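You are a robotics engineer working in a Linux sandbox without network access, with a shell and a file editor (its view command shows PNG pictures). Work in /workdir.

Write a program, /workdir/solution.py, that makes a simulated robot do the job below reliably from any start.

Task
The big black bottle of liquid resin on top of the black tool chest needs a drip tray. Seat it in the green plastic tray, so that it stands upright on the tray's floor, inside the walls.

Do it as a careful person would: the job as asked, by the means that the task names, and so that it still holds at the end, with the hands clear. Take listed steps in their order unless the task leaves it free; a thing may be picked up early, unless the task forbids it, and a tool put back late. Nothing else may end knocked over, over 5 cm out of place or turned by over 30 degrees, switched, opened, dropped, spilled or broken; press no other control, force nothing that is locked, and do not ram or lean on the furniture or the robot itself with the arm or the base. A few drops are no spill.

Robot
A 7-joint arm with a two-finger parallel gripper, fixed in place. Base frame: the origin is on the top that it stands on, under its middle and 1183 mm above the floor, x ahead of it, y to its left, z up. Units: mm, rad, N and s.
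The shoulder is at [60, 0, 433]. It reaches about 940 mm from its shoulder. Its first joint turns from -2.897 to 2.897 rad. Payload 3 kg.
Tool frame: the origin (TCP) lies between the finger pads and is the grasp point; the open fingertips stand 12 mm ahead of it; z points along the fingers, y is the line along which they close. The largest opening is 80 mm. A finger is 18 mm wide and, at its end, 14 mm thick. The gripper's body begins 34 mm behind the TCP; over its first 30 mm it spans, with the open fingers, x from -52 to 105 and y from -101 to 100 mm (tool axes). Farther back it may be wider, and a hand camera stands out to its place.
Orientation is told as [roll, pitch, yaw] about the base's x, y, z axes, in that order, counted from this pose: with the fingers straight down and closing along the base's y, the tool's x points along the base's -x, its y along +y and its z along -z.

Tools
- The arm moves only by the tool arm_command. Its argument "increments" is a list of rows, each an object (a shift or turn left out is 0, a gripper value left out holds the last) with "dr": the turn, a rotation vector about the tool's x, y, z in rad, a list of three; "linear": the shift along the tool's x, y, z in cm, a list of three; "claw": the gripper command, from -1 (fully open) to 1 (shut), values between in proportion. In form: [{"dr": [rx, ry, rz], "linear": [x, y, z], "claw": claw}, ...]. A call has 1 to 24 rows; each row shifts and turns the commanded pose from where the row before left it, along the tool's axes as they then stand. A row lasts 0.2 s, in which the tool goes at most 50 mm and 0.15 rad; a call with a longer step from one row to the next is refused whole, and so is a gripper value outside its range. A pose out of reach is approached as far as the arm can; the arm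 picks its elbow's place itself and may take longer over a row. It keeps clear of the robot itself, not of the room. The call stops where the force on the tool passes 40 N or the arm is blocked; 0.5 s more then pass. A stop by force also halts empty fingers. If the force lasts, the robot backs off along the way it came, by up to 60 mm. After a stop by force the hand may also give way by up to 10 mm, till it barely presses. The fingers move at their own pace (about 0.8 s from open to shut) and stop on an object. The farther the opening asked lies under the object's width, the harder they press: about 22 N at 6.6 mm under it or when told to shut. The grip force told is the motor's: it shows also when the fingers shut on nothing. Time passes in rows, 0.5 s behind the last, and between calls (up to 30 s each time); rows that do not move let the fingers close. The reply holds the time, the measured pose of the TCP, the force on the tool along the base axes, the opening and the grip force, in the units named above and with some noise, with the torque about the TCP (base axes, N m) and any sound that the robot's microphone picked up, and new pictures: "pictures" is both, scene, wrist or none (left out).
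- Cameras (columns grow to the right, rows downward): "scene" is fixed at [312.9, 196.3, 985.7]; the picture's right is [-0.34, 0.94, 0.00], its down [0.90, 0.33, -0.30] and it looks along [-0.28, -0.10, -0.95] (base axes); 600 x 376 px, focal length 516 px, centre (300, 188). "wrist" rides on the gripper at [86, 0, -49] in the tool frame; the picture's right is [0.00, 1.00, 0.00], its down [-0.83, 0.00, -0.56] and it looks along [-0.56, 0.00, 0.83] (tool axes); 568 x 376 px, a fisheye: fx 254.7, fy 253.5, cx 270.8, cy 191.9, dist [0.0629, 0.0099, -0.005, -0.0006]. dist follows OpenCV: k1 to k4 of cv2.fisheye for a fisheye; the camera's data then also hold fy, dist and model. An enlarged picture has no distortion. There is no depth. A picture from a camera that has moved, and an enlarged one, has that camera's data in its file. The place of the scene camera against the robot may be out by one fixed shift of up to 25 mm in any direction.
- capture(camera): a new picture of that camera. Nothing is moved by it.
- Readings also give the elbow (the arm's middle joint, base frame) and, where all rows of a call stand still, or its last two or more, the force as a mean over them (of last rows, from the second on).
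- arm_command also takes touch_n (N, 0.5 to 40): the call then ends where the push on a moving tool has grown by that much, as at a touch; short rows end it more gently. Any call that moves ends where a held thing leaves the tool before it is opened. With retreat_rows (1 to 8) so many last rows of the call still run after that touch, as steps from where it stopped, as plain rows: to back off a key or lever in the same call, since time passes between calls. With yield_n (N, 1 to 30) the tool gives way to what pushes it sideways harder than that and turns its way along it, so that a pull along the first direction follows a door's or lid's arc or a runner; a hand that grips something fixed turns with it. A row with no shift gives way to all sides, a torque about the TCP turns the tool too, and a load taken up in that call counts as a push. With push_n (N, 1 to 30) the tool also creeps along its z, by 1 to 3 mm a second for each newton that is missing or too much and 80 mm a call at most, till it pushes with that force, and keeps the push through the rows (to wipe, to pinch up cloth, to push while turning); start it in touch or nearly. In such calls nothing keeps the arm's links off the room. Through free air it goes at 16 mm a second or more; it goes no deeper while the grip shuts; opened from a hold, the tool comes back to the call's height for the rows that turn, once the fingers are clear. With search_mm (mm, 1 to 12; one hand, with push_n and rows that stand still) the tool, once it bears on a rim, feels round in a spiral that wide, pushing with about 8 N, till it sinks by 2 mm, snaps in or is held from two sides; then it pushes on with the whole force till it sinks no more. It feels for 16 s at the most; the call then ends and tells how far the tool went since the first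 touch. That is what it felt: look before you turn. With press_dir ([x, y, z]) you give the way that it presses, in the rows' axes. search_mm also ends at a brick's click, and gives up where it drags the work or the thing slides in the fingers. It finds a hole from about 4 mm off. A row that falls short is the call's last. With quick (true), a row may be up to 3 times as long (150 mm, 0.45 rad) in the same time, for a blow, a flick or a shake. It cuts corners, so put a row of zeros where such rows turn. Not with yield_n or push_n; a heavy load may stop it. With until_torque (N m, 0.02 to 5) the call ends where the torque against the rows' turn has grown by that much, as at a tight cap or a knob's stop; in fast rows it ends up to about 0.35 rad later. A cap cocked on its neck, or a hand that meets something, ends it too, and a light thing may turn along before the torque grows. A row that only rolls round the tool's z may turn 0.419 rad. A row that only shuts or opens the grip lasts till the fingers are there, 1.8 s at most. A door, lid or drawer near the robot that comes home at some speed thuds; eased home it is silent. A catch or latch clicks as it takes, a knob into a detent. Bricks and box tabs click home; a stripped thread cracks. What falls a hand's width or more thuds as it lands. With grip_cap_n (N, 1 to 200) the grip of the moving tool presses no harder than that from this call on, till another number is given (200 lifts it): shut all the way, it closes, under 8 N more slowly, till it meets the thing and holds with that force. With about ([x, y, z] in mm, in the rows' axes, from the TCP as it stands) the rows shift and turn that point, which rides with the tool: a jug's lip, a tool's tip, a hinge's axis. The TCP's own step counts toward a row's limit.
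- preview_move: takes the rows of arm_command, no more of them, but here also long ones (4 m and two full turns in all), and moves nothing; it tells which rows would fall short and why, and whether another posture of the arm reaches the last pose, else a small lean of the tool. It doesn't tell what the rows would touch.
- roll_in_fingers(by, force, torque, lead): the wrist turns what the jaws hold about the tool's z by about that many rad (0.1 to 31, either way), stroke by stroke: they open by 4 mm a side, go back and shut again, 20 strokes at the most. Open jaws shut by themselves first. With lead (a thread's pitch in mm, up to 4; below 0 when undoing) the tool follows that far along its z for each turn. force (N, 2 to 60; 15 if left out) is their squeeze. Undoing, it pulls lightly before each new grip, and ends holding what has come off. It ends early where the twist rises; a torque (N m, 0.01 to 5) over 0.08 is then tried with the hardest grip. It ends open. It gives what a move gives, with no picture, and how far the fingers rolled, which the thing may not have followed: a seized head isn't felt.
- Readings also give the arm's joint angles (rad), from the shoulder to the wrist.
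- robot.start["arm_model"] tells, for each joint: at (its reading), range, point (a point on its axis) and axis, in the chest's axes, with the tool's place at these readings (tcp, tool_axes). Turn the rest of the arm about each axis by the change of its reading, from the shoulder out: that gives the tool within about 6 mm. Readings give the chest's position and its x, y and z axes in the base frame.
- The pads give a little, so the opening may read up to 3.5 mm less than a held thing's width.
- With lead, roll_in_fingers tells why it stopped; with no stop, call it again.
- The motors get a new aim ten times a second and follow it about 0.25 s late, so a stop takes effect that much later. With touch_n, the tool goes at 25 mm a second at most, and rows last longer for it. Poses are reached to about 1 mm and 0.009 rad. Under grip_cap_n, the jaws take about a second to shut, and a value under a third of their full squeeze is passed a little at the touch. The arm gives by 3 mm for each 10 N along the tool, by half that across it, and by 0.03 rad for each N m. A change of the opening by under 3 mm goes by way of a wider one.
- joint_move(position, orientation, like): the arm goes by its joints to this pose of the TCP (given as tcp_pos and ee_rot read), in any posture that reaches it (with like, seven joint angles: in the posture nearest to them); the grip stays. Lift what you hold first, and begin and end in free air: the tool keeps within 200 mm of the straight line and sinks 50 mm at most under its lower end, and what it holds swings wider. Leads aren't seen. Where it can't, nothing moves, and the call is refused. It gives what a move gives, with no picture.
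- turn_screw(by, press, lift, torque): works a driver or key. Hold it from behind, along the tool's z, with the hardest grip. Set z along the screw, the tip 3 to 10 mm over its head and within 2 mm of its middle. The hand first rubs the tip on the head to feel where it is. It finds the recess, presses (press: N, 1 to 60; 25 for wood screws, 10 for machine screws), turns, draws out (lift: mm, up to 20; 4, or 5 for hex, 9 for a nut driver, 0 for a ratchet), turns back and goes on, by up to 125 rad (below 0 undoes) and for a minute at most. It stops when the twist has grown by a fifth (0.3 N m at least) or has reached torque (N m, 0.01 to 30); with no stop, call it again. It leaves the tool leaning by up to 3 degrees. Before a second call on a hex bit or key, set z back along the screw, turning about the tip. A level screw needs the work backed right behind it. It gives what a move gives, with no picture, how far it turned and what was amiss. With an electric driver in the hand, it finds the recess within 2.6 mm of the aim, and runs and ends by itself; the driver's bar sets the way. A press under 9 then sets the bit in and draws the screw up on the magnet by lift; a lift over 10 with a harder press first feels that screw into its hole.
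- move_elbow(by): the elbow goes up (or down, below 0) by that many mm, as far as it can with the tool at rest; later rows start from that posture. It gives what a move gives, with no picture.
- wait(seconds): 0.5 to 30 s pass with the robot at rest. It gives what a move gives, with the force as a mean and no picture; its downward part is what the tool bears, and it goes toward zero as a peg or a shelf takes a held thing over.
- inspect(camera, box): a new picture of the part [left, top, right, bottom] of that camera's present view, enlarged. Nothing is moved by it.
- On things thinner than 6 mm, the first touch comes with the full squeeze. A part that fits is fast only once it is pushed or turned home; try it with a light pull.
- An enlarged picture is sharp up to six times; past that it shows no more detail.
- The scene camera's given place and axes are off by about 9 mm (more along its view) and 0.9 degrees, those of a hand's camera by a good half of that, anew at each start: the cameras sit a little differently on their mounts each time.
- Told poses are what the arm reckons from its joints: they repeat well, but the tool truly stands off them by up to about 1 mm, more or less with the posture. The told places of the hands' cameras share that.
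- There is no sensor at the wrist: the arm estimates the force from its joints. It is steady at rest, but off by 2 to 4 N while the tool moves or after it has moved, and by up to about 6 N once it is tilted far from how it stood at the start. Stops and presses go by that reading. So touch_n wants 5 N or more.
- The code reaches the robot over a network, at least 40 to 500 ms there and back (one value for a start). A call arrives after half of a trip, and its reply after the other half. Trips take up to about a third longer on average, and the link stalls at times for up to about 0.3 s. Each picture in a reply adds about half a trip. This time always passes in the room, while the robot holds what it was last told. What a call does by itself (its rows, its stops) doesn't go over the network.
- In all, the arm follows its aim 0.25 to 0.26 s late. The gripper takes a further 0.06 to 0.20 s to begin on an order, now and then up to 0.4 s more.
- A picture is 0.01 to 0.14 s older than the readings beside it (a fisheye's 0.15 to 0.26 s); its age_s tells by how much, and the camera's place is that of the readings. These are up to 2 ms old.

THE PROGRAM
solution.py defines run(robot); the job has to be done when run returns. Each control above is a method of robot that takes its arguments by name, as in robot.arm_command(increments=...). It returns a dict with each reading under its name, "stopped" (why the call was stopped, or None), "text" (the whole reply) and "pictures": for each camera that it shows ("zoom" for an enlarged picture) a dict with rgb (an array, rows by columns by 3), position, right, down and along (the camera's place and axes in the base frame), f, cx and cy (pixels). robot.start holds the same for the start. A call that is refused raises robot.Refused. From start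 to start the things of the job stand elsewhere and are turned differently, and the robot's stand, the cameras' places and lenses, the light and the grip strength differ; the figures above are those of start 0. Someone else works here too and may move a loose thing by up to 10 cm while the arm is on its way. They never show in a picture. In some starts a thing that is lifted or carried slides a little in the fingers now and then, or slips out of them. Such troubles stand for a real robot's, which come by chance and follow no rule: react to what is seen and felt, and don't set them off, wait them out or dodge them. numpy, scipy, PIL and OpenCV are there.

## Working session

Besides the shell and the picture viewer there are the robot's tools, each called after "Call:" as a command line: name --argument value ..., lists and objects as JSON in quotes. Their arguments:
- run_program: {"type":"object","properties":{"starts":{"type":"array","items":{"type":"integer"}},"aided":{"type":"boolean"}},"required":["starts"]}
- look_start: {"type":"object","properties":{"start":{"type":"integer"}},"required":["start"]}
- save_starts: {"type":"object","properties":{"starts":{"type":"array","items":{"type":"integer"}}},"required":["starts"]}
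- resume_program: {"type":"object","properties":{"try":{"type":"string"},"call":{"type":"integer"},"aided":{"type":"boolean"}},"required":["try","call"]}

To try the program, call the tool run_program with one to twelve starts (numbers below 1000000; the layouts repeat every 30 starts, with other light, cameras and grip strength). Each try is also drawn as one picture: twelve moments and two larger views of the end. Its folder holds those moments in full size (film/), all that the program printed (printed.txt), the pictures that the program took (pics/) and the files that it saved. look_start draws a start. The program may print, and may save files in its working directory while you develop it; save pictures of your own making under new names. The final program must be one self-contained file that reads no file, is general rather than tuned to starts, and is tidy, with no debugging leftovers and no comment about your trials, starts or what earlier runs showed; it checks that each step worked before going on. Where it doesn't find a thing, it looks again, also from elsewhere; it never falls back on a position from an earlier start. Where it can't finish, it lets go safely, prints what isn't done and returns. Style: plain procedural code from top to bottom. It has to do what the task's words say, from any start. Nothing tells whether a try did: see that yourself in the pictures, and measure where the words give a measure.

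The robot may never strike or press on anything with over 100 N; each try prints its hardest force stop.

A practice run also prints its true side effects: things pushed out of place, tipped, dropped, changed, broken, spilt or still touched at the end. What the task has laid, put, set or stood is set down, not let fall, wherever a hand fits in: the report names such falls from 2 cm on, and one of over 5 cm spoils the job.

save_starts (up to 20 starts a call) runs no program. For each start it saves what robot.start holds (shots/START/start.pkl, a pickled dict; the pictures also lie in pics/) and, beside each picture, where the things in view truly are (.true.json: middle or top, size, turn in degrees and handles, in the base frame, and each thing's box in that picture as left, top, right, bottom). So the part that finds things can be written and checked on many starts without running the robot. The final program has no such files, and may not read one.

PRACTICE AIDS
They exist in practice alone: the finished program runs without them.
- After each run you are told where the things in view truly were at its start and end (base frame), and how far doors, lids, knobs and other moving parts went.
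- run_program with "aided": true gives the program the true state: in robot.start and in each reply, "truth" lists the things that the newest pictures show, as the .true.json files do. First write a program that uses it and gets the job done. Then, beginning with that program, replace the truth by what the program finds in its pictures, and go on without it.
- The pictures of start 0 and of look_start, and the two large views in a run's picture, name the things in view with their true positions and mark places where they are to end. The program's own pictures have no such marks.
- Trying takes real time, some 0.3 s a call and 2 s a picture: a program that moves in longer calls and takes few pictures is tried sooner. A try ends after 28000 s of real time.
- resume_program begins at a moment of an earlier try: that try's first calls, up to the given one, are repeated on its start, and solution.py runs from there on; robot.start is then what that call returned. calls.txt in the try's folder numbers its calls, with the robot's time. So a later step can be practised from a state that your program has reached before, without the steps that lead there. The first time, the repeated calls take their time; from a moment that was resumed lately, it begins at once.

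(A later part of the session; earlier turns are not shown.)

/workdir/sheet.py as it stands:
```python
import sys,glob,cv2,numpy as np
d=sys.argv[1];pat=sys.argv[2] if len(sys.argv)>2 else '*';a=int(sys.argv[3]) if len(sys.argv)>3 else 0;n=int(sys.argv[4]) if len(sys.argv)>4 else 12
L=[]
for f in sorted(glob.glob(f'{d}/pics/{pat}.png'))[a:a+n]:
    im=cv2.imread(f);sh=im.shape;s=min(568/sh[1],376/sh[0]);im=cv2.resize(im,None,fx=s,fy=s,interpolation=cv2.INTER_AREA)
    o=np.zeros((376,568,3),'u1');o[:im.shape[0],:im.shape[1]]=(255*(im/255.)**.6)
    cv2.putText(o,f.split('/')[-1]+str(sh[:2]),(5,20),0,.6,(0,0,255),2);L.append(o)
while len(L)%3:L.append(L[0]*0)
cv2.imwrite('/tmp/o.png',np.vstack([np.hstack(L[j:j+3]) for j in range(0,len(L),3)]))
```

```bash
cd /workdir && cut -c1-260 runs/007_start15/trace.txt | head -120; python3 sheet.py runs/007_start15 '*' 0 15
```

```text
note_paint  view0 -> None [0.0s]
   paint [235.67 -83.64   0.  ]
  truth [('resin', [-264.0, 23.0, 88.0], 111.0, 0), ('parts', [361.0, 210.0, 38.0], -165.0, 0)]
  > joint_move 0 2.5 [262.6, 438.3, 284.8] [-2.4, 2.4, -2.3] 79.9 0.0 [1.33, 0.182, -0.202, 2.201, 0.059, 1.073, 0.794]  []
  > joint_move 0 4.6 [401.7, 228.6, 287.0] [-3.7, 2.3, -2.4] 79.9 0.1 [0.597, 0.162, -0.007, 2.227, 0.0, 1.351, -0.002]  []
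travel  [0.59 0.16 0.   2.23 0.   1.35 0.  ] -> True [0.0s]
  truth [('resin', [-264.0, 23.0, 88.0], 111.0, 0), ('parts', [361.0, 210.0, 38.0], -165.0, 0), ('acryl', [239.0, -82.0, 75.0], 19.0, 0)]
note_paint  view2 -> None [0.0s]
   paint [235.67 -83.64   0.  ]
  > joint_move 0 8.3 [297.0, 296.8, 276.0] [-1.5, -0.7, 0.2] 79.9 0.1 [0.827, -0.216, 0.075, 2.777, 0.033, 0.581, 1.775]  []
travel  [ 0.9  -0.21  0.    2.78 -0.    0.58  1.8 ] -> True [0.0s]
  truth [('resin', [-264.0, 23.0, 88.0], 111.0, 0), ('parts', [361.0, 210.0, 38.0], -165.0, 0), ('acryl', [239.0, -82.0, 75.0], 19.0, 0)]
note_paint  view3 -> None [0.0s]
   paint [243.66 -92.24   0.  ]
  > joint_move 0 14.5 [431.3, 119.5, 275.9] [-3.2, 2.0, -0.9] 79.9 0.0 [0.321, -0.187, -0.01, 2.747, -0.005, 0.581, -1.89]  []
travel  [ 0.31 -0.19 -0.    2.75  0.    0.58 -1.89] -> True [0.0s]
  truth [('resin', [-264.0, 23.0, 88.0], 111.0, 0), ('parts', [361.0, 210.0, 38.0], -165.0, 0), ('acryl', [239.0, -82.0, 75.0], 19.0, 0)]
note_paint  view4 -> None [0.0s]
   paint [243.66 -92.24   0.  ]
fit_tray (view2,view3,view4) [366.18 209.86  35.  ] -> ([364.38 212.89   3.4 ],0.76) [0.5s]
calibrate (view2,view3,view4) [364.38 212.89   3.4 ] -> ([364.38 212.89   3.4 ],[0. 0. 0. 0. 0. 0.]) [0.0s]
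measure_tray  [364.95 204.37  35.  ] -> True [0.9s]
  truth [('resin', [-264.0, 23.0, 88.0], 111.0, 0), ('parts', [361.0, 210.0, 38.0], -165.0, 0), ('acryl', [239.0, -82.0, 75.0], 19.0, 0)]
refine_bottle (view5) ([-270.   26.    0.],[0. 0. 1.]) 2.40 0 -> (([-267.57   28.1     0.  ],[0. 0. 1.]),0.66) [0.0s]
refine_bottle (view5) ([-14. 366.   0.],[0. 0. 1.]) 2.40 0 -> (([-13.43 368.53   0.  ],[0. 0. 1.]),0.38) [0.0s]
refine_bottle (view5) ([-566.  330.    0.],[0. 0. 1.]) 2.40 0 -> (([-557.13  328.05    0.  ],[0. 0. 1.]),0.29) [0.0s]
bottle_guesses (view5) [60.  0.  0.] 750.00 False -> ((([-267.57   28.1     0.  ],[0. 0. 1.]),0.66),(([-13.43 368.53   0.  ],[0. 0. 1.]),0.38),(([-557.13  328.05    0.  ],[0. 0. 1.]),0.29)) [1.0s]
  > joint_move 0 18.8 [388.5, -233.2, 262.2] [-2.6, 0.9, -3.2] 79.9 0.1 [-0.339, -0.047, -0.29, 2.59, 0.024, 0.771, -1.82]  []
  > joint_move 0 20.9 [63.8, -413.1, 251.3] [-0.8, -1.4, 0.9] 79.9 0.0 [-1.096, 0.099, -0.468, 2.433, 0.075, 0.967, -1.772]  []
  > joint_move 0 23.1 [-284.1, -252.0, 252.5] [-1.5, -2.9, 1.2] 79.9 0.0 [-1.878, 0.239, -0.623, 2.279, 0.101, 1.154, -1.695]  []
  > joint_move 0 25.2 [-363.2, 133.7, 270.3] [-2.8, -1.3, -0.2] 79.9 0.1 [-2.621, 0.387, -0.819, 2.121, 0.138, 1.347, -1.627]  []
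travel  [-2.64  0.38 -0.79  2.12  0.13  1.35 -1.62] -> True [0.0s]
  truth [('resin', [-264.0, 23.0, 88.0], 111.0, 0), ('parts', [361.0, 210.0, 38.0], -165.0, 0)]
note_paint  view6 -> None [0.0s]
   paint [243.66 -92.24   0.  ]
  > joint_move 0 28.6 [-311.4, 31.9, 311.9] [-2.4, 0.9, -1.2] 79.9 0.1 [-2.491, 0.024, -0.74, 2.344, 0.016, 1.379, -0.014]  []
travel  [-2.6   0.02 -0.63  2.34  0.01  1.38 -0.01] -> True [0.0s]
  truth [('resin', [-264.0, 23.0, 88.0], 111.0, 0), ('parts', [361.0, 210.0, 38.0], -165.0, 0)]
note_paint  view7 -> None [0.0s]
   paint [243.66 -92.24   0.  ]
refine_bottle (view6,view7) ([-267.57   24.1     0.  ],[0. 0. 1.]) 2.40 0 -> (([-268.88   22.79    0.  ],[0. 0. 1.]),0.50) [0.1s]
refine_bottle (view6,view7) ([-87.57 152.1  100.  ],[0. 0. 1.]) 2.40 0 -> (([-88.1  152.41 100.  ],[0. 0. 1.]),0.15) [0.1s]
refine_bottle (view6,view7) ([-131.57   92.1   100.  ],[0. 0. 1.]) 2.40 0 -> (([-133.07   92.21  100.  ],[0. 0. 1.]),0.13) [0.1s]
bottle_guesses (view6,view7) [-267.57   28.1    80.  ] 220 False -> ((([-268.88   22.79    0.  ],[0. 0. 1.]),0.50),(([-88.1  152.41 100.  ],[0. 0. 1.]),0.15),(([-133.07   92.21  100.  ],[0. 0. 1.]),0.13)) [0.3s]
refine_bottle (view6,view7) ([-268.88   22.79    0.  ],[0. 0. 1.]) 3 0.06 -> (([-265.81   23.32    8.49],[-0.02 -0.    1.  ]),0.63) [0.1s]
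refine_bottle (view6,view7) ([-268.8   22.9    0. ],[0. 0. 1.]) 3 0 -> (([-268.87   22.8     0.  ],[0. 0. 1.]),0.50) [0.1s]
measure_bottle  [-267.57   28.1    80.  ] -> ([-268.87   22.8     0.  ],[0. 0. 1.]) [0.7s]
plan_pick  ([-268.87   22.8     0.  ],[0. 0. 1.]) -> ([-2.6  -0.05 -0.62  2.71 -0.04  0.82  0.03],(([-268.87   22.8   158.  ],z[ 0.34 -0.02 -0.94]))) [1.5s]
  > joint_move 0 32.4 [-269.2, 23.7, 223.1] [-2.5, 0.6, 0.7] 79.9 0.1 [-2.464, -0.054, -0.757, 2.707, -0.054, 0.824, 0.042]  []
travel  [-2.6  -0.05 -0.62  2.71 -0.04  0.82  0.03] -> True [0.0s]
  truth [('resin', [-264.0, 23.0, 88.0], 111.0, 0), ('parts', [361.0, 210.0, 38.0], -165.0, 0)]
note_paint  view8 -> None [0.0s]
   paint [243.66 -92.24   0.  ]
refine_bottle (view8) ([-268.87   22.8     0.  ],[0. 0. 1.]) 4 0 -> (([-270.42   22.09    0.  ],[0. 0. 1.]),0.46) [0.0s]
  > arm_command 14 36.3 [-271.5, 21.8, 158.1] [-1.6, -0.3, 0.8] 79.9 0.0 [-2.47, 0.232, -0.675, 2.684, 0.271, 0.646, -0.192]  []
  > arm_command 3 38.1 [-270.7, 22.5, 158.3] [-2.2, 0.9, 0.1] 39.8 41.2 [-2.47, 0.23, -0.677, 2.686, 0.272, 0.644, -0.195]  []
  > arm_command 9 40.6 [-270.8, 21.6, 258.4] [-1.0, 0.9, -8.9] 39.8 41.5 [-2.442, -0.19, -0.789, 2.69, -0.164, 0.946, 0.131]  []
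pick_up  ([-268.87   22.8     0.  ],[0. 0. 1.]) -> None [1.7s]
  truth [('resin', [-264.0, 22.0, 188.0], 111.0, 1), ('parts', [361.0, 210.0, 38.0], -165.0, 0)]
note_paint  view9 -> None [0.0s]
   paint [243.66 -92.24   0.  ]
refine_bottle (view9) ([-270.8   21.6  100.4],[0. 0. 1.]) 4 0.10 -> (([-268.7    20.77  108.65],[ 0.02 -0.01  1.  ]),0.61) [0.1s]
held_bottle  view9 -> ([-268.7    20.77  108.65],[ 0.02 -0.01  1.  ]) [0.1s]
  > arm_command 24 47.4 [-165.8, -194.7, 274.4] [-1.9, 0.7, -4.8] 39.8 41.5 [-2.047, -0.29, -0.407, 2.773, -0.122, 1.005, 0.101]  []
  > arm_command 24 52.9 [56.2, -278.8, 274.6] [-2.7, 0.2, -5.7] 38.9 41.0 [-1.564, -0.335, -0.023, 2.838, -0.005, 0.998, 0.007]  []
  > arm_command 24 58.3 [277.6, -198.7, 275.3] [-1.8, -2.5, -6.0] 38.9 40.9 [-1.068, -0.302, 0.347, 2.787, 0.113, 1.002, -0.093]  []
  > arm_command 24 63.8 [399.3, 36.7, 275.1] [-1.8, -0.4, -8.8] 38.9 41.5 [-0.66, -0.206, 0.787, 2.644, 0.155, 1.012, -0.129]  []
  > arm_command 14 67.2 [369.4, 213.2, 274.0] [-0.7, 0.3, -6.2] 38.9 41.6 [-0.401, -0.091, 1.011, 2.532, 0.08, 1.021, -0.063]  []
carry  ([-268.7    20.77  108.65],[ 0.02 -0.01  1.  ]) ([364.38 212.89   0.  ],[361.8  222.55   0.  ],[366.96 203.23   0.  ]) -> None [1.0s]
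  truth [('resin', [365.0, 210.0, 198.0], -42.0, 1), ('parts', [361.0, 210.0, 38.0], -165.0, 0), ('acryl', [239.0, -82.0, 75.0], 19.0, 0)]
note_paint  view10 -> None [0.0s]
   paint [243.66 -92.24   0.  ]
refine_bottle (view10) ([369.4 213.2 116. ],[0. 0. 1.]) 4 0.10 -> (([370.72 215.13 118.48],[-0.03 -0.02  1.  ]),0.76) [0.1s]
held_bottle  view10 -> ([370.72 215.13 118.48],[-0.03 -0.02  1.  ]) [0.1s]
fit_tray (view10) [354.61 189.59  35.  ] ([370.72 215.13 118.48],[-0.03 -0.02  1.  ]) -> ([363.04 214.1    3.41],0.96) [0.2s]
  > arm_command 3 69.2 [368.0, 214.2, 255.0] [0.8, -0.2, -5.7] 38.9 41.7 [-0.412, 0.026, 1.019, 2.519, -0.03, 1.007, 0.023]  []
carry  ([370.72 215.13 118.48],[-0.03 -0.02  1.  ]) ([364.38 212.89   0.  ],[361.8  222.55   0.  ],[366.96 203.23   0.  ]) -> None [0.1s]
  truth [('resin', [362.0, 209.0, 179.0], -42.0, 1), ('parts', [361.0, 210.0, 38.0], -165.0, 0), ('acryl', [239.0, -82.0, 75.0], 19.0, 0)]
note_paint  view11 -> None [0.0s]
   paint [243.66 -92.24   0.  ]
refine_bottle (view11) ([368.  214.2  97. ],[0. 0. 1.]) 4 0.10 -> (([364.82 212.92  99.77],[ 0. -0.  1.]),0.76) [0.1s]
held_bottle  view11 -> ([364.82 212.92  99.77],[ 0. -0.  1.]) [0.1s]
fit_tray (view11) [356.6  184.29  35.  ] ([364.82 212.92  99.77],[ 0. -0.  1.]) -> ([364.46 212.14   3.4 ],0.94) [0.2s]
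bring_over_tray  -> None [2.0s]
  > arm_command 17 73.9 [368.8, 214.1, 174.1] [-2.3, -1.5, -4.9] 38.9 40.2 [-0.326, 0.37, 0.874, 2.506, -0.403, 0.848, 0.298]  []
  > arm_command 16 75.6 [368.8, 214.2, 167.1] [-3.6, -1.0, -5.0] 38.9 40.8 [-0.307, 0.393, 0.85, 2.501, -0.429, 0.836, 0.316] stopped in row 6: the force on the tool changed by as much as was asked; the commanded pos []
  > arm_command 13 76.9 [368.6, 213.9, 167.3] [-3.9, 0.0, -6.9] 38.9 41.1 [-0.309, 0.391, 0.85, 2.503, -0.426, 0.836, 0.314] stopped in row 3: the force on the tool changed by as much as was asked; the commanded pos []
  > arm_command 3 78.5 [368.7, 214.0, 166.2] [-3.4, -0.3, -2.0] 79.9 0.1 [-0.305, 0.393, 0.848, 2.503, -0.429, 0.833, 0.316]  []
set_down  -> None [0.0s]
  > arm_command 5 80.2 [369.0, 214.0, 224.3] [-1.5, 0.3, -3.3] 79.9 0.1 [-0.424, 0.175, 1.012, 2.524, -0.188, 0.932, 0.143]  []
  > joint_move 0 82.2 [390.8, 147.3, 243.0] [-2.1, -0.1, -1.6] 79.9 0.0 [-0.049, -0.073, 0.51, 2.672, -0.096, 0.787, -0.71]  []
  > joint_move 0 84.2 [401.2, 119.4, 294.7] [-3.5, -0.3, -3.9] 79.9 0.0 [0.33, -0.326, 0.007, 2.822, 0.003, 0.648, -1.573]  []
travel  [ 0.34 -0.33 -0.    2.82  0.    0.64 -1.57] -> True [0.0s]
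  truth [('resin', [362.0, 208.0, 90.0], -42.0, 0), ('parts', [361.0, 210.0, 38.0], -165.0, 0), ('acryl', [239.0, -82.0, 75.0], 19.0, 0)]
note_paint  view12 -> None [0.0s]
   paint [243.66 -92.24   0.  ]
  > joint_move 0 87.5 [405.2, 239.2, 311.6] [-1.4, -0.6, -0.4] 79.9 0.0 [0.59, 0.143, 0.017, 2.18, -0.002, 1.415, 0.002]  []
travel  [0.61 0.14 0.   2.18 0.   1.42 0.  ] -> True [0.0s]
  truth [('resin', [362.0, 208.0, 90.0], -42.0, 0), ('parts', [361.0, 210.0, 38.0], -165.0, 0), ('acryl', [239.0, -82.0, 75.0], 19.0, 0)]
note_paint  view13 -> None [0.0s]
   paint [240.41 -77.54   0.  ]
refine_bottle (view12,view13) ([365. 214.   0.],[0. 0. 1.]) 2.40 0 -> (([365.17 212.25   0.  ],[0. 0. 1.]),0.40) [0.1s]
refine_bottle (view12,view13) ([373.  58.   0.],[0. 0. 1.]) 2.40 0 -> (([373.76  58.81   0.  ],[0. 0. 1.]),0.10) [0.0s]
refine_bottle (view12,view13) ([421. 214.   0.],[0. 0. 1.]) 2.40 0 -> (([422.68 213.37   0.  ],[0. 0. 1.]),0.13) [0.0s]
bottle_guesses (view12,view13) [369. 214.   0.] 220 False -> ((([365.17 212.25   0.  ],[0. 0. 1.]),0.40),(([422.68 213.37   0.  ],[0. 0. 1.]),0.13),(([373.76  58.81   0.  ],[0. 0. 1.]),0.10)) [0.2s]
refine_bottle (view12,view13) ([365.17 212.25   0.  ],[0. 0. 1.]) 3 0.06 -> (([380.15 202.44   6.58],[-0.13  0.08  0.99]),0.45) [0.1s]
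measure_bottle  [369. 214.   0.] -> ([380.15 202.44   6.58],[-0.13  0.08  0.99]) [0.6s]
  truth [('resin', [362.0, 208.0, 90.0], -42.0, 0), ('parts', [361.0, 210.0, 38.0], -165.0, 0), ('acryl', [239.0, -82.0, 75.0], 19.0, 0)]
  > joint_move 0 89.8 [417.4, 170.9, 285.9] [-3.6, 2.3, -2.0] 79.9 0.1 [0.503, 0.126, -0.056, 2.281, 0.005, 1.335, -0.009]  []
travel  [0.45 0.13 0.   2.28 0.   1.34 0.  ] -> True [0.0s]
  truth [('resin', [362.0, 208.0, 90.0], -42.0, 0), ('parts', [361.0, 210.0, 38.0], -165.0, 0), ('acryl', [239.0, -82.0, 75.0], 19.0, 0)]
note_paint  view15 -> None [0.0s]
   paint [240.97 -78.15   0.  ]
  > joint_move 0 93.4 [303.1, 292.7, 275.5] [-0.2, -0.7, -1.4] 79.9 0.2 [0.806, -0.215, 0.077, 2.779, 0.028, 0.574, 1.78]  []
travel  [ 0.88 -0.21  0.    2.78 -0.    0.58  1.8 ] -> True [0.0s]
  truth [('resin', [362.0, 208.0, 90.0], -42.0, 0), ('parts', [361.0, 210.0, 38.0], -165.0, 0), ('acryl', [239.0, -82.0, 75.0], 19.0, 0)]
note_paint  view16 -> None [0.0s]
   paint [243.79 -93.23   0.  ]
  > joint_move 0 99.6 [434.6, 112.7, 275.4] [-2.2, 1.3, -0.7] 79.9 0.0 [0.34, -0.183, -0.052, 2.745, -0.01, 0.579, -1.878]  []
travel  [ 0.29 -0.18 -0.    2.75  0.    0.58 -1.89] -> True [0.0s]
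```

View /tmp/o.png

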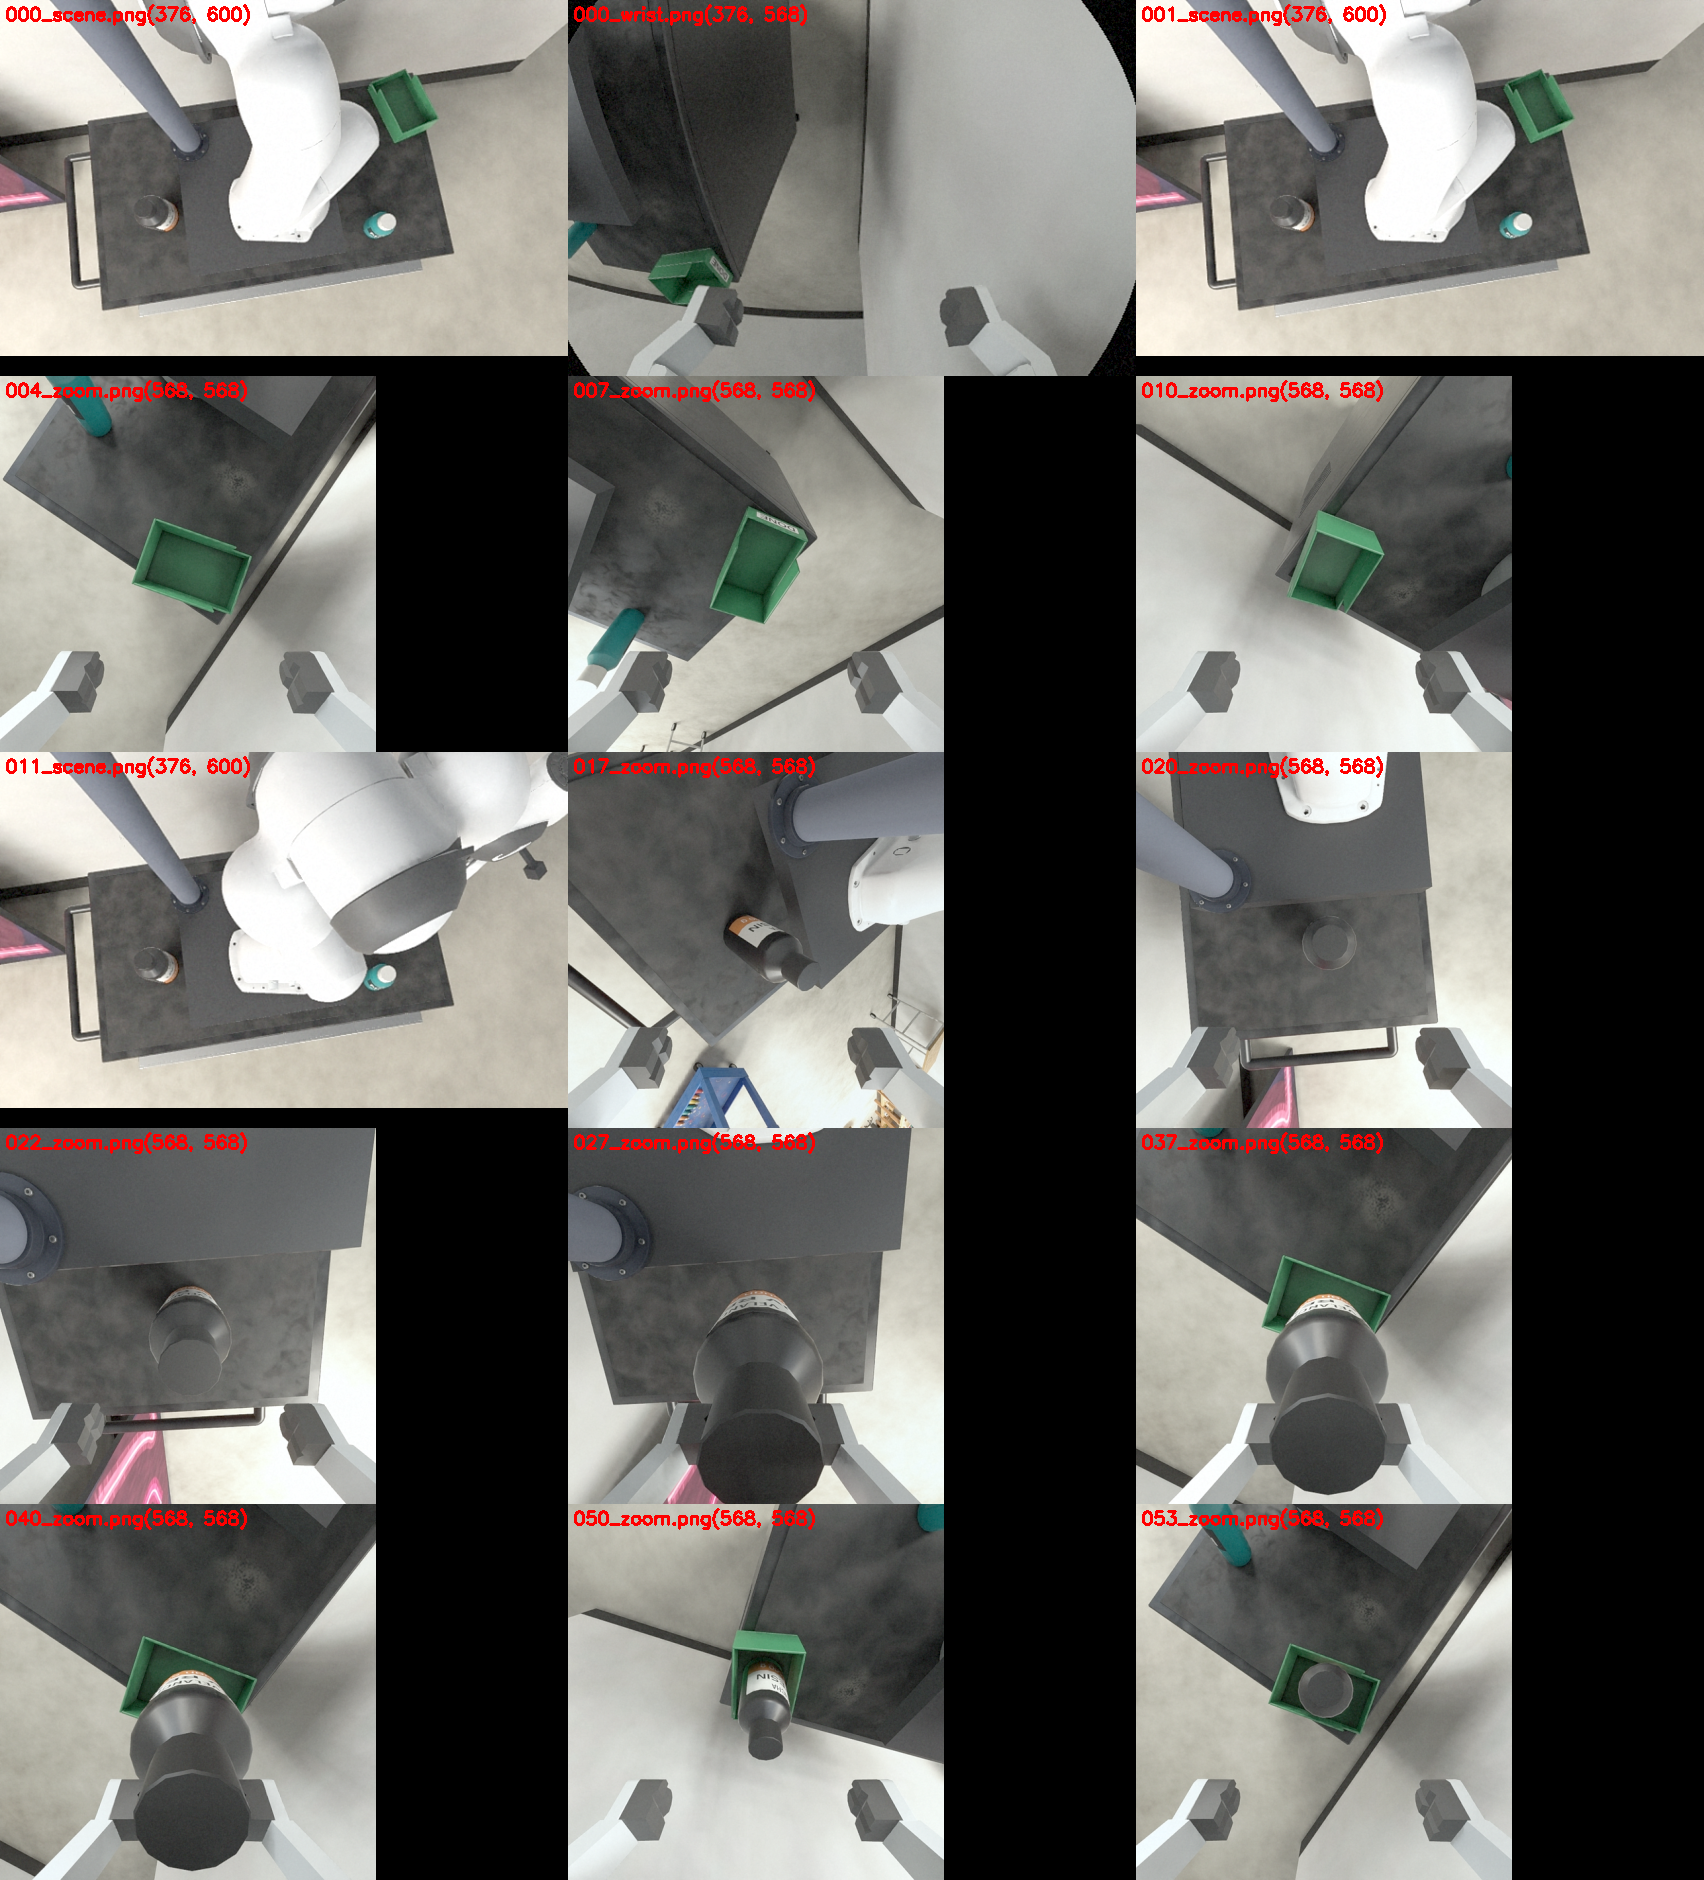

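```bash
cd /workdir && grep -h "^calibrate" runs/007_*/trace.txt | head -12; sed -n 515,540p main.py; nproc; free -g | head -2
```

```text
calibrate (view2,view3,view4) [135.54 289.37   0.52] -> ([135.54 289.37   0.52],[0. 0. 0. 0. 0. 0.]) [0.0s]
calibrate (view2,view3,view4) [339.5  355.88   1.42] -> ([339.5  355.88   1.42],[0. 0. 0. 0. 0. 0.]) [0.0s]
calibrate (view2,view3,view4) [364.38 212.89   3.4 ] -> ([364.38 212.89   3.4 ],[0. 0. 0. 0. 0. 0.]) [0.0s]
calibrate (view15,view16,view17) [365.15 212.12   3.39] -> ([365.15 212.12   3.39],[0. 0. 0. 0. 0. 0.]) [0.0s]
calibrate (view18,view19,view20) [361.56 212.55   3.33] -> ([361.56 212.55   3.33],[0. 0. 0. 0. 0. 0.]) [0.0s]
calibrate (view22,view23,view24) [366.03 205.41   3.4 ] -> ([366.03 205.41   3.4 ],[0. 0. 0. 0. 0. 0.]) [0.0s]
calibrate (view26,view27,view28) [354.53 213.76   3.34] -> ([354.53 213.76   3.34],[0. 0. 0. 0. 0. 0.]) [0.0s]
calibrate (view30,view31,view32) [367.97 189.26   0.34] -> ([367.97 189.26   0.34],[0. 0. 0. 0. 0. 0.]) [0.0s]
calibrate (view36,view37,view38) [364.26 212.98   3.38] -> ([364.26 212.98   3.38],[0. 0. 0. 0. 0. 0.]) [0.0s]
calibrate (view41,view42,view43) [361.81 209.95   3.32] -> ([361.81 209.95   3.32],[0. 0. 0. 0. 0. 0.]) [0.0s]
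calibrate (view2,view3,view4) [ 195.63 -149.3     4.78] -> ([ 195.63 -149.3     4.78],[0. 0. 0. 0. 0. 0.]) [0.0s]
calibrate (view2,view3,view4) [ 175.63 -170.11    2.64] -> ([ 175.63 -170.11    2.64],[0. 0. 0. 0. 0. 0.]) [0.0s]
            if job.now["stopped"]:
                return False
    return True


def scene_view(job):
    return make_view(job.robot.capture(camera="scene")["pictures"]["scene"], np.zeros(6))


def wrist_view(job):
    """The middle of the hand camera's picture, enlarged so that it has no distortion."""
    camera = job.robot.start["pictures"]["wrist"]
    half = 0.46 * min(camera["rgb"].shape[:2])
    box = [int(camera[middle] + side * half) for side in (-1, 1) for middle in ("cx", "cy")]
    view = make_view(job.robot.inspect(camera="wrist", box=box)["pictures"]["zoom"], job.mount)
    note_paint(job, view)
    return view


def look_at(job, target, span, spins):
    """Views of a place from about span away, with the hand spun by each angle from camera-inward."""
    azimuth = polar(target)[1]
    views = []
    for spin in spins:
        leans = (0.6, 0.4, 0.8, 1.0) if spin == 0 else (0.0, 0.2, 0.4, 0.6, 0.8, 1.0)
        for extra, lean in product((0, 60), leans):
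2
               total        used        free      shared  buff/cache   available
Mem:               3           0           3           0           0           3
```

```bash
cd /workdir && grep -v "note_paint\|   paint\|^travel\|joint_move" runs/007_start8/trace.txt | cut -c1-230 | head -130
```

```text
  truth [('resin', [206.0, 70.0, 88.0], 130.0, 0), ('parts', [370.0, 402.0, 38.0], -132.0, 0), ('acryl', [465.0, 137.0, 75.0], 64.0, 0)]
  truth [('resin', [206.0, 70.0, 88.0], 130.0, 0), ('parts', [370.0, 402.0, 38.0], -132.0, 0), ('acryl', [465.0, 137.0, 75.0], 64.0, 0)]
  truth [('resin', [206.0, 70.0, 88.0], 130.0, 0), ('parts', [370.0, 402.0, 38.0], -132.0, 0), ('acryl', [465.0, 137.0, 75.0], 64.0, 0)]
  truth [('resin', [206.0, 70.0, 88.0], 130.0, 0), ('parts', [370.0, 402.0, 38.0], -132.0, 0), ('acryl', [465.0, 137.0, 75.0], 64.0, 0)]
fit_tray (view2,view3,view4) [378.06 401.19  35.  ] -> ([370.86 402.8    3.99],0.89) [0.5s]
calibrate (view2,view3,view4) [370.86 402.8    3.99] -> ([370.86 402.8    3.99],[0. 0. 0. 0. 0. 0.]) [0.0s]
measure_tray  [372.93 403.79  35.  ] -> True [0.9s]
  truth [('resin', [206.0, 70.0, 88.0], 130.0, 0), ('parts', [370.0, 402.0, 38.0], -132.0, 0), ('acryl', [465.0, 137.0, 75.0], 64.0, 0)]
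refine_bottle (view5) ([210.  70.   0.],[0. 0. 1.]) 2.40 0 -> (([209.25  71.23   0.  ],[0. 0. 1.]),0.77) [0.0s]
refine_bottle (view5) ([494. 602.   0.],[0. 0. 1.]) 2.40 0 -> (([497.83 608.9    0.  ],[0. 0. 1.]),0.27) [0.0s]
refine_bottle (view5) ([-122.  330.    0.],[0. 0. 1.]) 2.40 0 -> (([-122.63  330.73    0.  ],[0. 0. 1.]),0.23) [0.0s]
bottle_guesses (view5) [60.  0.  0.] 750.00 False -> ((([209.25  71.23   0.  ],[0. 0. 1.]),0.77),(([497.83 608.9    0.  ],[0. 0. 1.]),0.27),(([-122.63  330.73    0.  ],[0. 0. 1.]),0.23)) [1.2s]
  truth [('resin', [206.0, 70.0, 88.0], 130.0, 0), ('parts', [370.0, 402.0, 38.0], -132.0, 0), ('acryl', [465.0, 137.0, 75.0], 64.0, 0)]
  truth [('resin', [206.0, 70.0, 88.0], 130.0, 0), ('parts', [370.0, 402.0, 38.0], -132.0, 0), ('acryl', [465.0, 137.0, 75.0], 64.0, 0)]
refine_bottle (view6,view7) ([209.25  71.23   0.  ],[0. 0. 1.]) 2.40 0 -> (([208.7   71.45   0.  ],[0. 0. 1.]),0.50) [0.1s]
refine_bottle (view6,view7) ([393.25  87.23   0.  ],[0. 0. 1.]) 2.40 0 -> (([392.16  87.2    0.  ],[0. 0. 1.]),0.10) [0.1s]
refine_bottle (view6,view7) ([385.25 155.23   0.  ],[0. 0. 1.]) 2.40 0 -> (([386.83 156.72   0.  ],[0. 0. 1.]),0.09) [0.1s]
bottle_guesses (view6,view7) [209.25  71.23  80.  ] 220 False -> ((([208.7   71.45   0.  ],[0. 0. 1.]),0.50),(([392.16  87.2    0.  ],[0. 0. 1.]),0.10),(([386.83 156.72   0.  ],[0. 0. 1.]),0.09)) [0.3s]
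refine_bottle (view6,view7) ([208.7   71.45   0.  ],[0. 0. 1.]) 3 0.06 -> (([209.6   72.     6.48],[-0.01 -0.01  1.  ]),0.67) [0.1s]
refine_bottle (view6,view7) ([208.87  71.03   0.  ],[0. 0. 1.]) 3 0 -> (([208.61  71.11   0.  ],[0. 0. 1.]),0.50) [0.1s]
measure_bottle  [209.25  71.23  80.  ] -> ([208.61  71.11   0.  ],[0. 0. 1.]) [0.8s]
plan_pick  ([208.61  71.11   0.  ],[0. 0. 1.]) -> ([ 0.45 -0.15 -0.    2.92 -0.    1.17  0.  ],(([208.61  71.11 158.  ],z[-0.65 -0.31 -0.7 ]))) [0.4s]
  truth [('resin', [206.0, 70.0, 88.0], 130.0, 0), ('parts', [370.0, 402.0, 38.0], -132.0, 0), ('acryl', [465.0, 137.0, 75.0], 64.0, 0)]
refine_bottle (view8) ([208.61  71.11   0.  ],[0. 0. 1.]) 4 0 -> (([211.8   71.28   0.  ],[0. 0. 1.]),0.52) [0.0s]
  > arm_command 13 32.7 [211.0, 71.1, 158.4] [-0.9, -0.4, 0.3] 80.1 0.0 [0.421, 0.129, 0.017, 2.882, -0.005, 0.932, 0.002]  []
  > arm_command 3 34.6 [210.9, 71.4, 158.5] [-1.2, 0.8, 0.8] 39.3 21.3 [0.422, 0.129, 0.019, 2.882, -0.005, 0.932, 0.003]  []
  > arm_command 9 37.0 [211.8, 70.8, 228.1] [-0.8, -1.4, 0.1] 0.0 17.0 [0.419, -0.168, 0.026, 2.913, -0.003, 1.189, -0.009] stopped in row 8: the held thing left the tool; the commanded pose is now the measured one []
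pick_up  ([208.61  71.11   0.  ],[0. 0. 1.]) -> the bottle slipped out while it was lifted [0.5s]
  > arm_command 3 39.3 [211.9, 70.6, 228.3] [-1.8, -1.9, -1.0] 80.1 0.0 [0.419, -0.169, 0.026, 2.913, -0.003, 1.189, -0.009]  []
  truth [('resin', [206.0, 69.0, 88.0], 129.0, 0), ('parts', [370.0, 402.0, 38.0], -132.0, 0), ('acryl', [465.0, 137.0, 75.0], 64.0, 0)]
  truth [('resin', [206.0, 69.0, 88.0], 129.0, 0), ('parts', [370.0, 402.0, 38.0], -132.0, 0), ('acryl', [465.0, 137.0, 75.0], 64.0, 0)]
  truth [('resin', [206.0, 69.0, 88.0], 129.0, 0), ('parts', [370.0, 402.0, 38.0], -132.0, 0), ('acryl', [465.0, 137.0, 75.0], 64.0, 0)]
  truth [('resin', [206.0, 69.0, 88.0], 129.0, 0), ('parts', [370.0, 402.0, 38.0], -132.0, 0), ('acryl', [465.0, 137.0, 75.0], 64.0, 0)]
fit_tray (view10,view11,view12) [378.05 401.2   35.  ] -> ([371.91 400.45   3.99],0.90) [0.5s]
calibrate (view10,view11,view12) [371.91 400.45   3.99] -> ([371.91 400.45   3.99],[0. 0. 0. 0. 0. 0.]) [0.0s]
measure_tray  [372.17 403.8   35.  ] -> True [0.9s]
  truth [('resin', [206.0, 69.0, 88.0], 129.0, 0), ('parts', [370.0, 402.0, 38.0], -132.0, 0), ('acryl', [465.0, 137.0, 75.0], 64.0, 0)]
  truth [('resin', [206.0, 69.0, 88.0], 129.0, 0), ('parts', [370.0, 402.0, 38.0], -132.0, 0), ('acryl', [465.0, 137.0, 75.0], 64.0, 0)]
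refine_bottle (view13,view14) ([207.9  70.6   0. ],[0. 0. 1.]) 2.40 0 -> (([209.37  69.76   0.  ],[0. 0. 1.]),0.49) [0.1s]
refine_bottle (view13,view14) ([399.9 102.6   0. ],[0. 0. 1.]) 2.40 0 -> (([399.4  100.79   0.  ],[0. 0. 1.]),0.13) [0.1s]
refine_bottle (view13,view14) ([183.9 110.6   0. ],[0. 0. 1.]) 2.40 0 -> (([185.4 103.9   0. ],[0. 0. 1.]),0.12) [0.1s]
bottle_guesses (view13,view14) [211.9  70.6   0. ] 220 False -> ((([209.37  69.76   0.  ],[0. 0. 1.]),0.49),(([399.4  100.79   0.  ],[0. 0. 1.]),0.13),(([185.4 103.9   0. ],[0. 0. 1.]),0.12)) [0.3s]
refine_bottle (view13,view14) ([209.37  69.76   0.  ],[0. 0. 1.]) 3 0.06 -> (([209.69  72.08   6.23],[-0.   -0.01  1.  ]),0.66) [0.1s]
refine_bottle (view13,view14) ([209.57  70.33   0.  ],[0. 0. 1.]) 3 0 -> (([209.38  69.73   0.  ],[0. 0. 1.]),0.49) [0.1s]
measure_bottle  [211.9  70.6   0. ] -> ([209.38  69.73   0.  ],[0. 0. 1.]) [0.8s]
plan_pick  ([209.38  69.73   0.  ],[0. 0. 1.]) -> ([ 0.44 -0.15 -0.    2.92 -0.    1.17  0.  ],(([209.38  69.73 158.  ],z[-0.65 -0.3  -0.7 ]))) [0.4s]
  truth [('resin', [206.0, 69.0, 88.0], 129.0, 0), ('parts', [370.0, 402.0, 38.0], -132.0, 0), ('acryl', [465.0, 137.0, 75.0], 64.0, 0)]
refine_bottle (view15) ([209.38  69.73   0.  ],[0. 0. 1.]) 4 0 -> (([212.43  70.35   0.  ],[0. 0. 1.]),0.51) [0.0s]
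  > arm_command 13 71.0 [211.2, 70.7, 158.4] [-0.4, 0.0, -0.7] 80.1 0.1 [0.417, 0.127, 0.017, 2.883, 0.0, 0.93, -0.003]  []
  > arm_command 3 72.9 [211.0, 71.1, 158.5] [-1.0, 1.2, -1.3] 38.9 21.6 [0.417, 0.126, 0.019, 2.883, 0.0, 0.93, -0.002]  []
  > arm_command 9 75.6 [212.9, 70.0, 258.1] [-0.2, -1.3, -7.2] 38.9 20.9 [0.41, -0.274, 0.023, 2.901, 0.003, 1.311, -0.012]  []
pick_up  ([209.38  69.73   0.  ],[0. 0. 1.]) -> None [0.5s]
  truth [('resin', [208.0, 68.0, 187.0], 129.0, 0), ('parts', [370.0, 402.0, 38.0], -132.0, 0), ('acryl', [465.0, 137.0, 75.0], 64.0, 0)]
refine_bottle (view16) ([212.9  70.  100.1],[0. 0. 1.]) 4 0.10 -> (([211.68  69.13 105.64],[ 0.   -0.01  1.  ]),0.57) [0.1s]
held_bottle  view16 -> ([211.68  69.13 105.64],[ 0.   -0.01  1.  ]) [0.1s]
  > arm_command 24 81.1 [295.8, 213.5, 251.3] [0.6, -1.3, -0.6] 0.0 16.8 [0.557, 0.143, 0.182, 2.419, -0.024, 1.384, 0.03] stopped in row 18: the held thing left the tool; the commanded pose is now the measured on ['heard: thud']
carry  ([211.68  69.13 105.64],[ 0.   -0.01  1.  ]) ([371.91 400.45   0.  ],[364.42 407.08   0.  ],[379.4  393.83   0.  ]) -> the bottle slipped out while it was carried [0.3s]
bring_over_tray  -> the bottle slipped out while it was carried [0.5s]
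  > arm_command 3 83.4 [295.6, 213.4, 251.2] [-0.1, -0.5, -0.7] 79.6 0.1 [0.557, 0.143, 0.182, 2.419, -0.024, 1.384, 0.03]  []
  truth [('resin', [266.0, 165.0, 88.0], 142.0, 0), ('parts', [370.0, 402.0, 38.0], -132.0, 0), ('acryl', [465.0, 137.0, 75.0], 64.0, 0)]
  truth [('resin', [266.0, 165.0, 88.0], 142.0, 0), ('parts', [370.0, 402.0, 38.0], -132.0, 0), ('acryl', [465.0, 137.0, 75.0], 64.0, 0)]
  truth [('resin', [266.0, 165.0, 88.0], 142.0, 0), ('parts', [370.0, 402.0, 38.0], -132.0, 0), ('acryl', [465.0, 137.0, 75.0], 64.0, 0)]
  truth [('resin', [266.0, 165.0, 88.0], 142.0, 0), ('parts', [370.0, 402.0, 38.0], -132.0, 0), ('acryl', [465.0, 137.0, 75.0], 64.0, 0)]
fit_tray (view18,view19,view20) [384.19 410.37  35.  ] -> ([371.97 401.77   3.99],0.87) [0.4s]
calibrate (view18,view19,view20) [371.97 401.77   3.99] -> ([371.97 401.77   3.99],[0. 0. 0. 0. 0. 0.]) [0.0s]
measure_tray  [277.56 274.16  50.  ] -> True [0.8s]
  truth [('resin', [266.0, 165.0, 88.0], 142.0, 0), ('parts', [370.0, 402.0, 38.0], -132.0, 0), ('acryl', [465.0, 137.0, 75.0], 64.0, 0)]
  truth [('resin', [266.0, 165.0, 88.0], 142.0, 0), ('parts', [370.0, 402.0, 38.0], -132.0, 0), ('acryl', [465.0, 137.0, 75.0], 64.0, 0)]
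refine_bottle (view21,view22) ([267.6 165.4   0. ],[0. 0. 1.]) 2.40 0 -> (([267.54 165.81   0.  ],[0. 0. 1.]),0.41) [0.1s]
refine_bottle (view21,view22) ([ 83.6 181.4 100. ],[0. 0. 1.]) 2.40 0 -> (([ 77.26 182.16 100.  ],[0. 0. 1.]),0.12) [0.1s]
refine_bottle (view21,view22) ([203.6 217.4   0. ],[0. 0. 1.]) 2.40 0 -> (([203.65 216.6    0.  ],[0. 0. 1.]),0.13) [0.1s]
bottle_guesses (view21,view22) [295.6 213.4   0. ] 220 False -> ((([267.54 165.81   0.  ],[0. 0. 1.]),0.41),(([203.65 216.6    0.  ],[0. 0. 1.]),0.13),(([ 77.26 182.16 100.  ],[0. 0. 1.]),0.12)) [0.3s]
refine_bottle (view21,view22) ([267.54 165.81   0.  ],[0. 0. 1.]) 3 0.06 -> (([268.78 161.81   6.08],[0.   0.03 1.  ]),0.53) [0.1s]
refine_bottle (view21,view22) ([269.07 165.96   0.  ],[0. 0. 1.]) 3 0 -> (([267.53 165.83   0.  ],[0. 0. 1.]),0.41) [0.0s]
measure_bottle  [295.6 213.4   0. ] -> ([267.53 165.83   0.  ],[0. 0. 1.]) [0.7s]
plan_pick  ([267.53 165.83   0.  ],[0. 0. 1.]) -> ([ 0.67 -0.21 -0.    2.91 -0.    0.79  0.  ],(([267.53 165.83 158.  ],z[-0.27 -0.21 -0.94]))) [0.2s]
  truth [('resin', [266.0, 165.0, 88.0], 142.0, 0), ('parts', [370.0, 402.0, 38.0], -132.0, 0), ('acryl', [465.0, 137.0, 75.0], 64.0, 0)]
refine_bottle (view23) ([267.53 165.83   0.  ],[0. 0. 1.]) 4 0 -> (([268.46 166.65   0.  ],[0. 0. 1.]),0.46) [0.0s]
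  > arm_command 14 112.5 [268.7, 166.7, 158.7] [-1.4, -1.5, 0.1] 79.6 0.1 [0.66, 0.056, 0.014, 2.889, -0.005, 0.55, 0.002]  []
  > arm_command 3 114.6 [268.8, 166.6, 158.8] [-1.5, -0.9, 0.1] 38.9 21.0 [0.66, 0.056, 0.014, 2.89, -0.005, 0.548, -0.002]  []
  > arm_command 9 117.3 [268.4, 166.5, 256.7] [-1.8, 0.1, -5.5] 38.9 21.1 [0.654, -0.325, 0.023, 2.892, 0.007, 0.927, -0.01]  []
pick_up  ([267.53 165.83   0.  ],[0. 0. 1.]) -> None [0.3s]
  truth [('resin', [266.0, 165.0, 186.0], 142.0, 0), ('parts', [370.0, 402.0, 38.0], -132.0, 0), ('acryl', [465.0, 137.0, 75.0], 64.0, 0)]
refine_bottle (view24) ([268.4 166.5  98.7],[0. 0. 1.]) 4 0.10 -> (([267.94 162.9  104.62],[0.   0.01 1.  ]),0.58) [0.1s]
held_bottle  view24 -> ([267.94 162.9  104.62],[0.   0.01 1.  ]) [0.1s]
  > arm_command 24 124.0 [368.3, 391.9, 253.4] [0.2, -0.7, -5.6] 38.9 21.3 [0.759, 0.291, 0.147, 2.135, -0.038, 1.056, 0.023]  []
  > arm_command 1 125.1 [372.8, 403.2, 253.6] [-0.8, -0.8, -5.4] 38.9 21.4 [0.766, 0.321, 0.148, 2.087, -0.049, 1.077, 0.026]  []
carry  ([267.94 162.9  104.62],[0.   0.01 1.  ]) ([371.97 401.77   0.  ],[364.48 408.4    0.  ],[379.45 395.14   0.  ]) -> None [0.2s]
  truth [('resin', [371.0, 402.0, 182.0], 155.0, 1), ('parts', [370.0, 402.0, 38.0], -132.0, 0), ('acryl', [465.0, 137.0, 75.0], 64.0, 0)]
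refine_bottle (view25) ([372.8 403.2  95.6],[0. 0. 1.]) 4 0.10 -> (([373.73 404.34 101.88],[-0.01 -0.02  1.  ]),0.62) [0.1s]
held_bottle  view25 -> ([373.73 404.34 101.88],[-0.01 -0.02  1.  ]) [0.1s]
fit_tray (view25) [370.59 383.35  35.  ] ([373.73 404.34 101.88],[-0.01 -0.02  1.  ]) -> ([372.45 403.63   3.98],0.95) [0.2s]
bring_over_tray  -> None [0.7s]
  > arm_command 17 130.3 [373.6, 404.1, 172.5] [-1.4, 0.3, -5.1] 38.9 21.2 [0.799, 0.485, 0.112, 2.086, -0.066, 0.913, 0.035]  []
  > arm_command 15 132.9 [372.7, 403.7, 162.1] [0.3, -0.5, -3.6] 38.9 21.3 [0.801, 0.508, 0.112, 2.08, -0.068, 0.901, 0.038] stopped in row 8: the force on the tool changed by as much as was asked; the commanded pos []
  > arm_command 10 134.4 [372.7, 403.5, 161.8] [-0.1, 1.3, -4.2] 38.9 21.0 [0.801, 0.508, 0.11, 2.082, -0.072, 0.899, 0.044] stopped in row 3: the force on the tool changed by as much as was asked; the commanded pos []
  > arm_command 3 136.3 [373.0, 403.8, 162.2] [-1.2, -1.8, 0.1] 79.7 0.0 [0.798, 0.506, 0.113, 2.086, -0.068, 0.892, 0.038]  []
set_down  -> None [0.0s]
  > arm_command 5 138.2 [372.4, 403.7, 222.3] [-1.8, -1.4, -0.2] 79.7 0.0 [0.785, 0.379, 0.129, 2.096, -0.051, 1.007, 0.028]  []
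  truth [('resin', [370.0, 402.0, 90.0], 155.0, 0), ('parts', [370.0, 402.0, 38.0], -132.0, 0), ('acryl', [465.0, 137.0, 75.0], 64.0, 0)]
  truth [('resin', [370.0, 402.0, 90.0], 155.0, 0), ('parts', [370.0, 402.0, 38.0], -132.0, 0), ('acryl', [465.0, 137.0, 75.0], 64.0, 0)]
refine_bottle (view26,view27) ([372.4 403.7   0. ],[0. 0. 1.]) 2.40 0 -> (([372.34 403.28   0.  ],[0. 0. 1.]),0.42) [0.1s]
refine_bottle (view26,view27) ([416.4 343.7   0. ],[0. 0. 1.]) 2.40 0 -> (([416.2  342.47   0.  ],[0. 0. 1.]),0.16) [0.1s]
refine_bottle (view26,view27) ([348.4 443.7   0. ],[0. 0. 1.]) 2.40 0 -> (([346.2 441.6   0. ],[0. 0. 1.]),0.10) [0.1s]
bottle_guesses (view26,view27) [372.4 403.7   0. ] 220 False -> ((([372.34 403.28   0.  ],[0. 0. 1.]),0.42),(([416.2  342.47   0.  ],[0. 0. 1.]),0.16),(([346.2 441.6   0. ],[0. 0. 1.]),0.10)) [0.3s]
refine_bottle (view26,view27) ([372.34 403.28   0.  ],[0. 0. 1.]) 3 0.06 -> (([371.78 403.21   9.39],[0. 0. 1.]),0.61) [0.1s]
refine_bottle (view26,view27) ([371.9  403.27   0.  ],[0. 0. 1.]) 3 0 -> (([372.22 403.14   0.  ],[0. 0. 1.]),0.41) [0.1s]
measure_bottle  [372.4 403.7   0. ] -> ([372.22 403.14   0.  ],[0. 0. 1.]) [0.7s]
```

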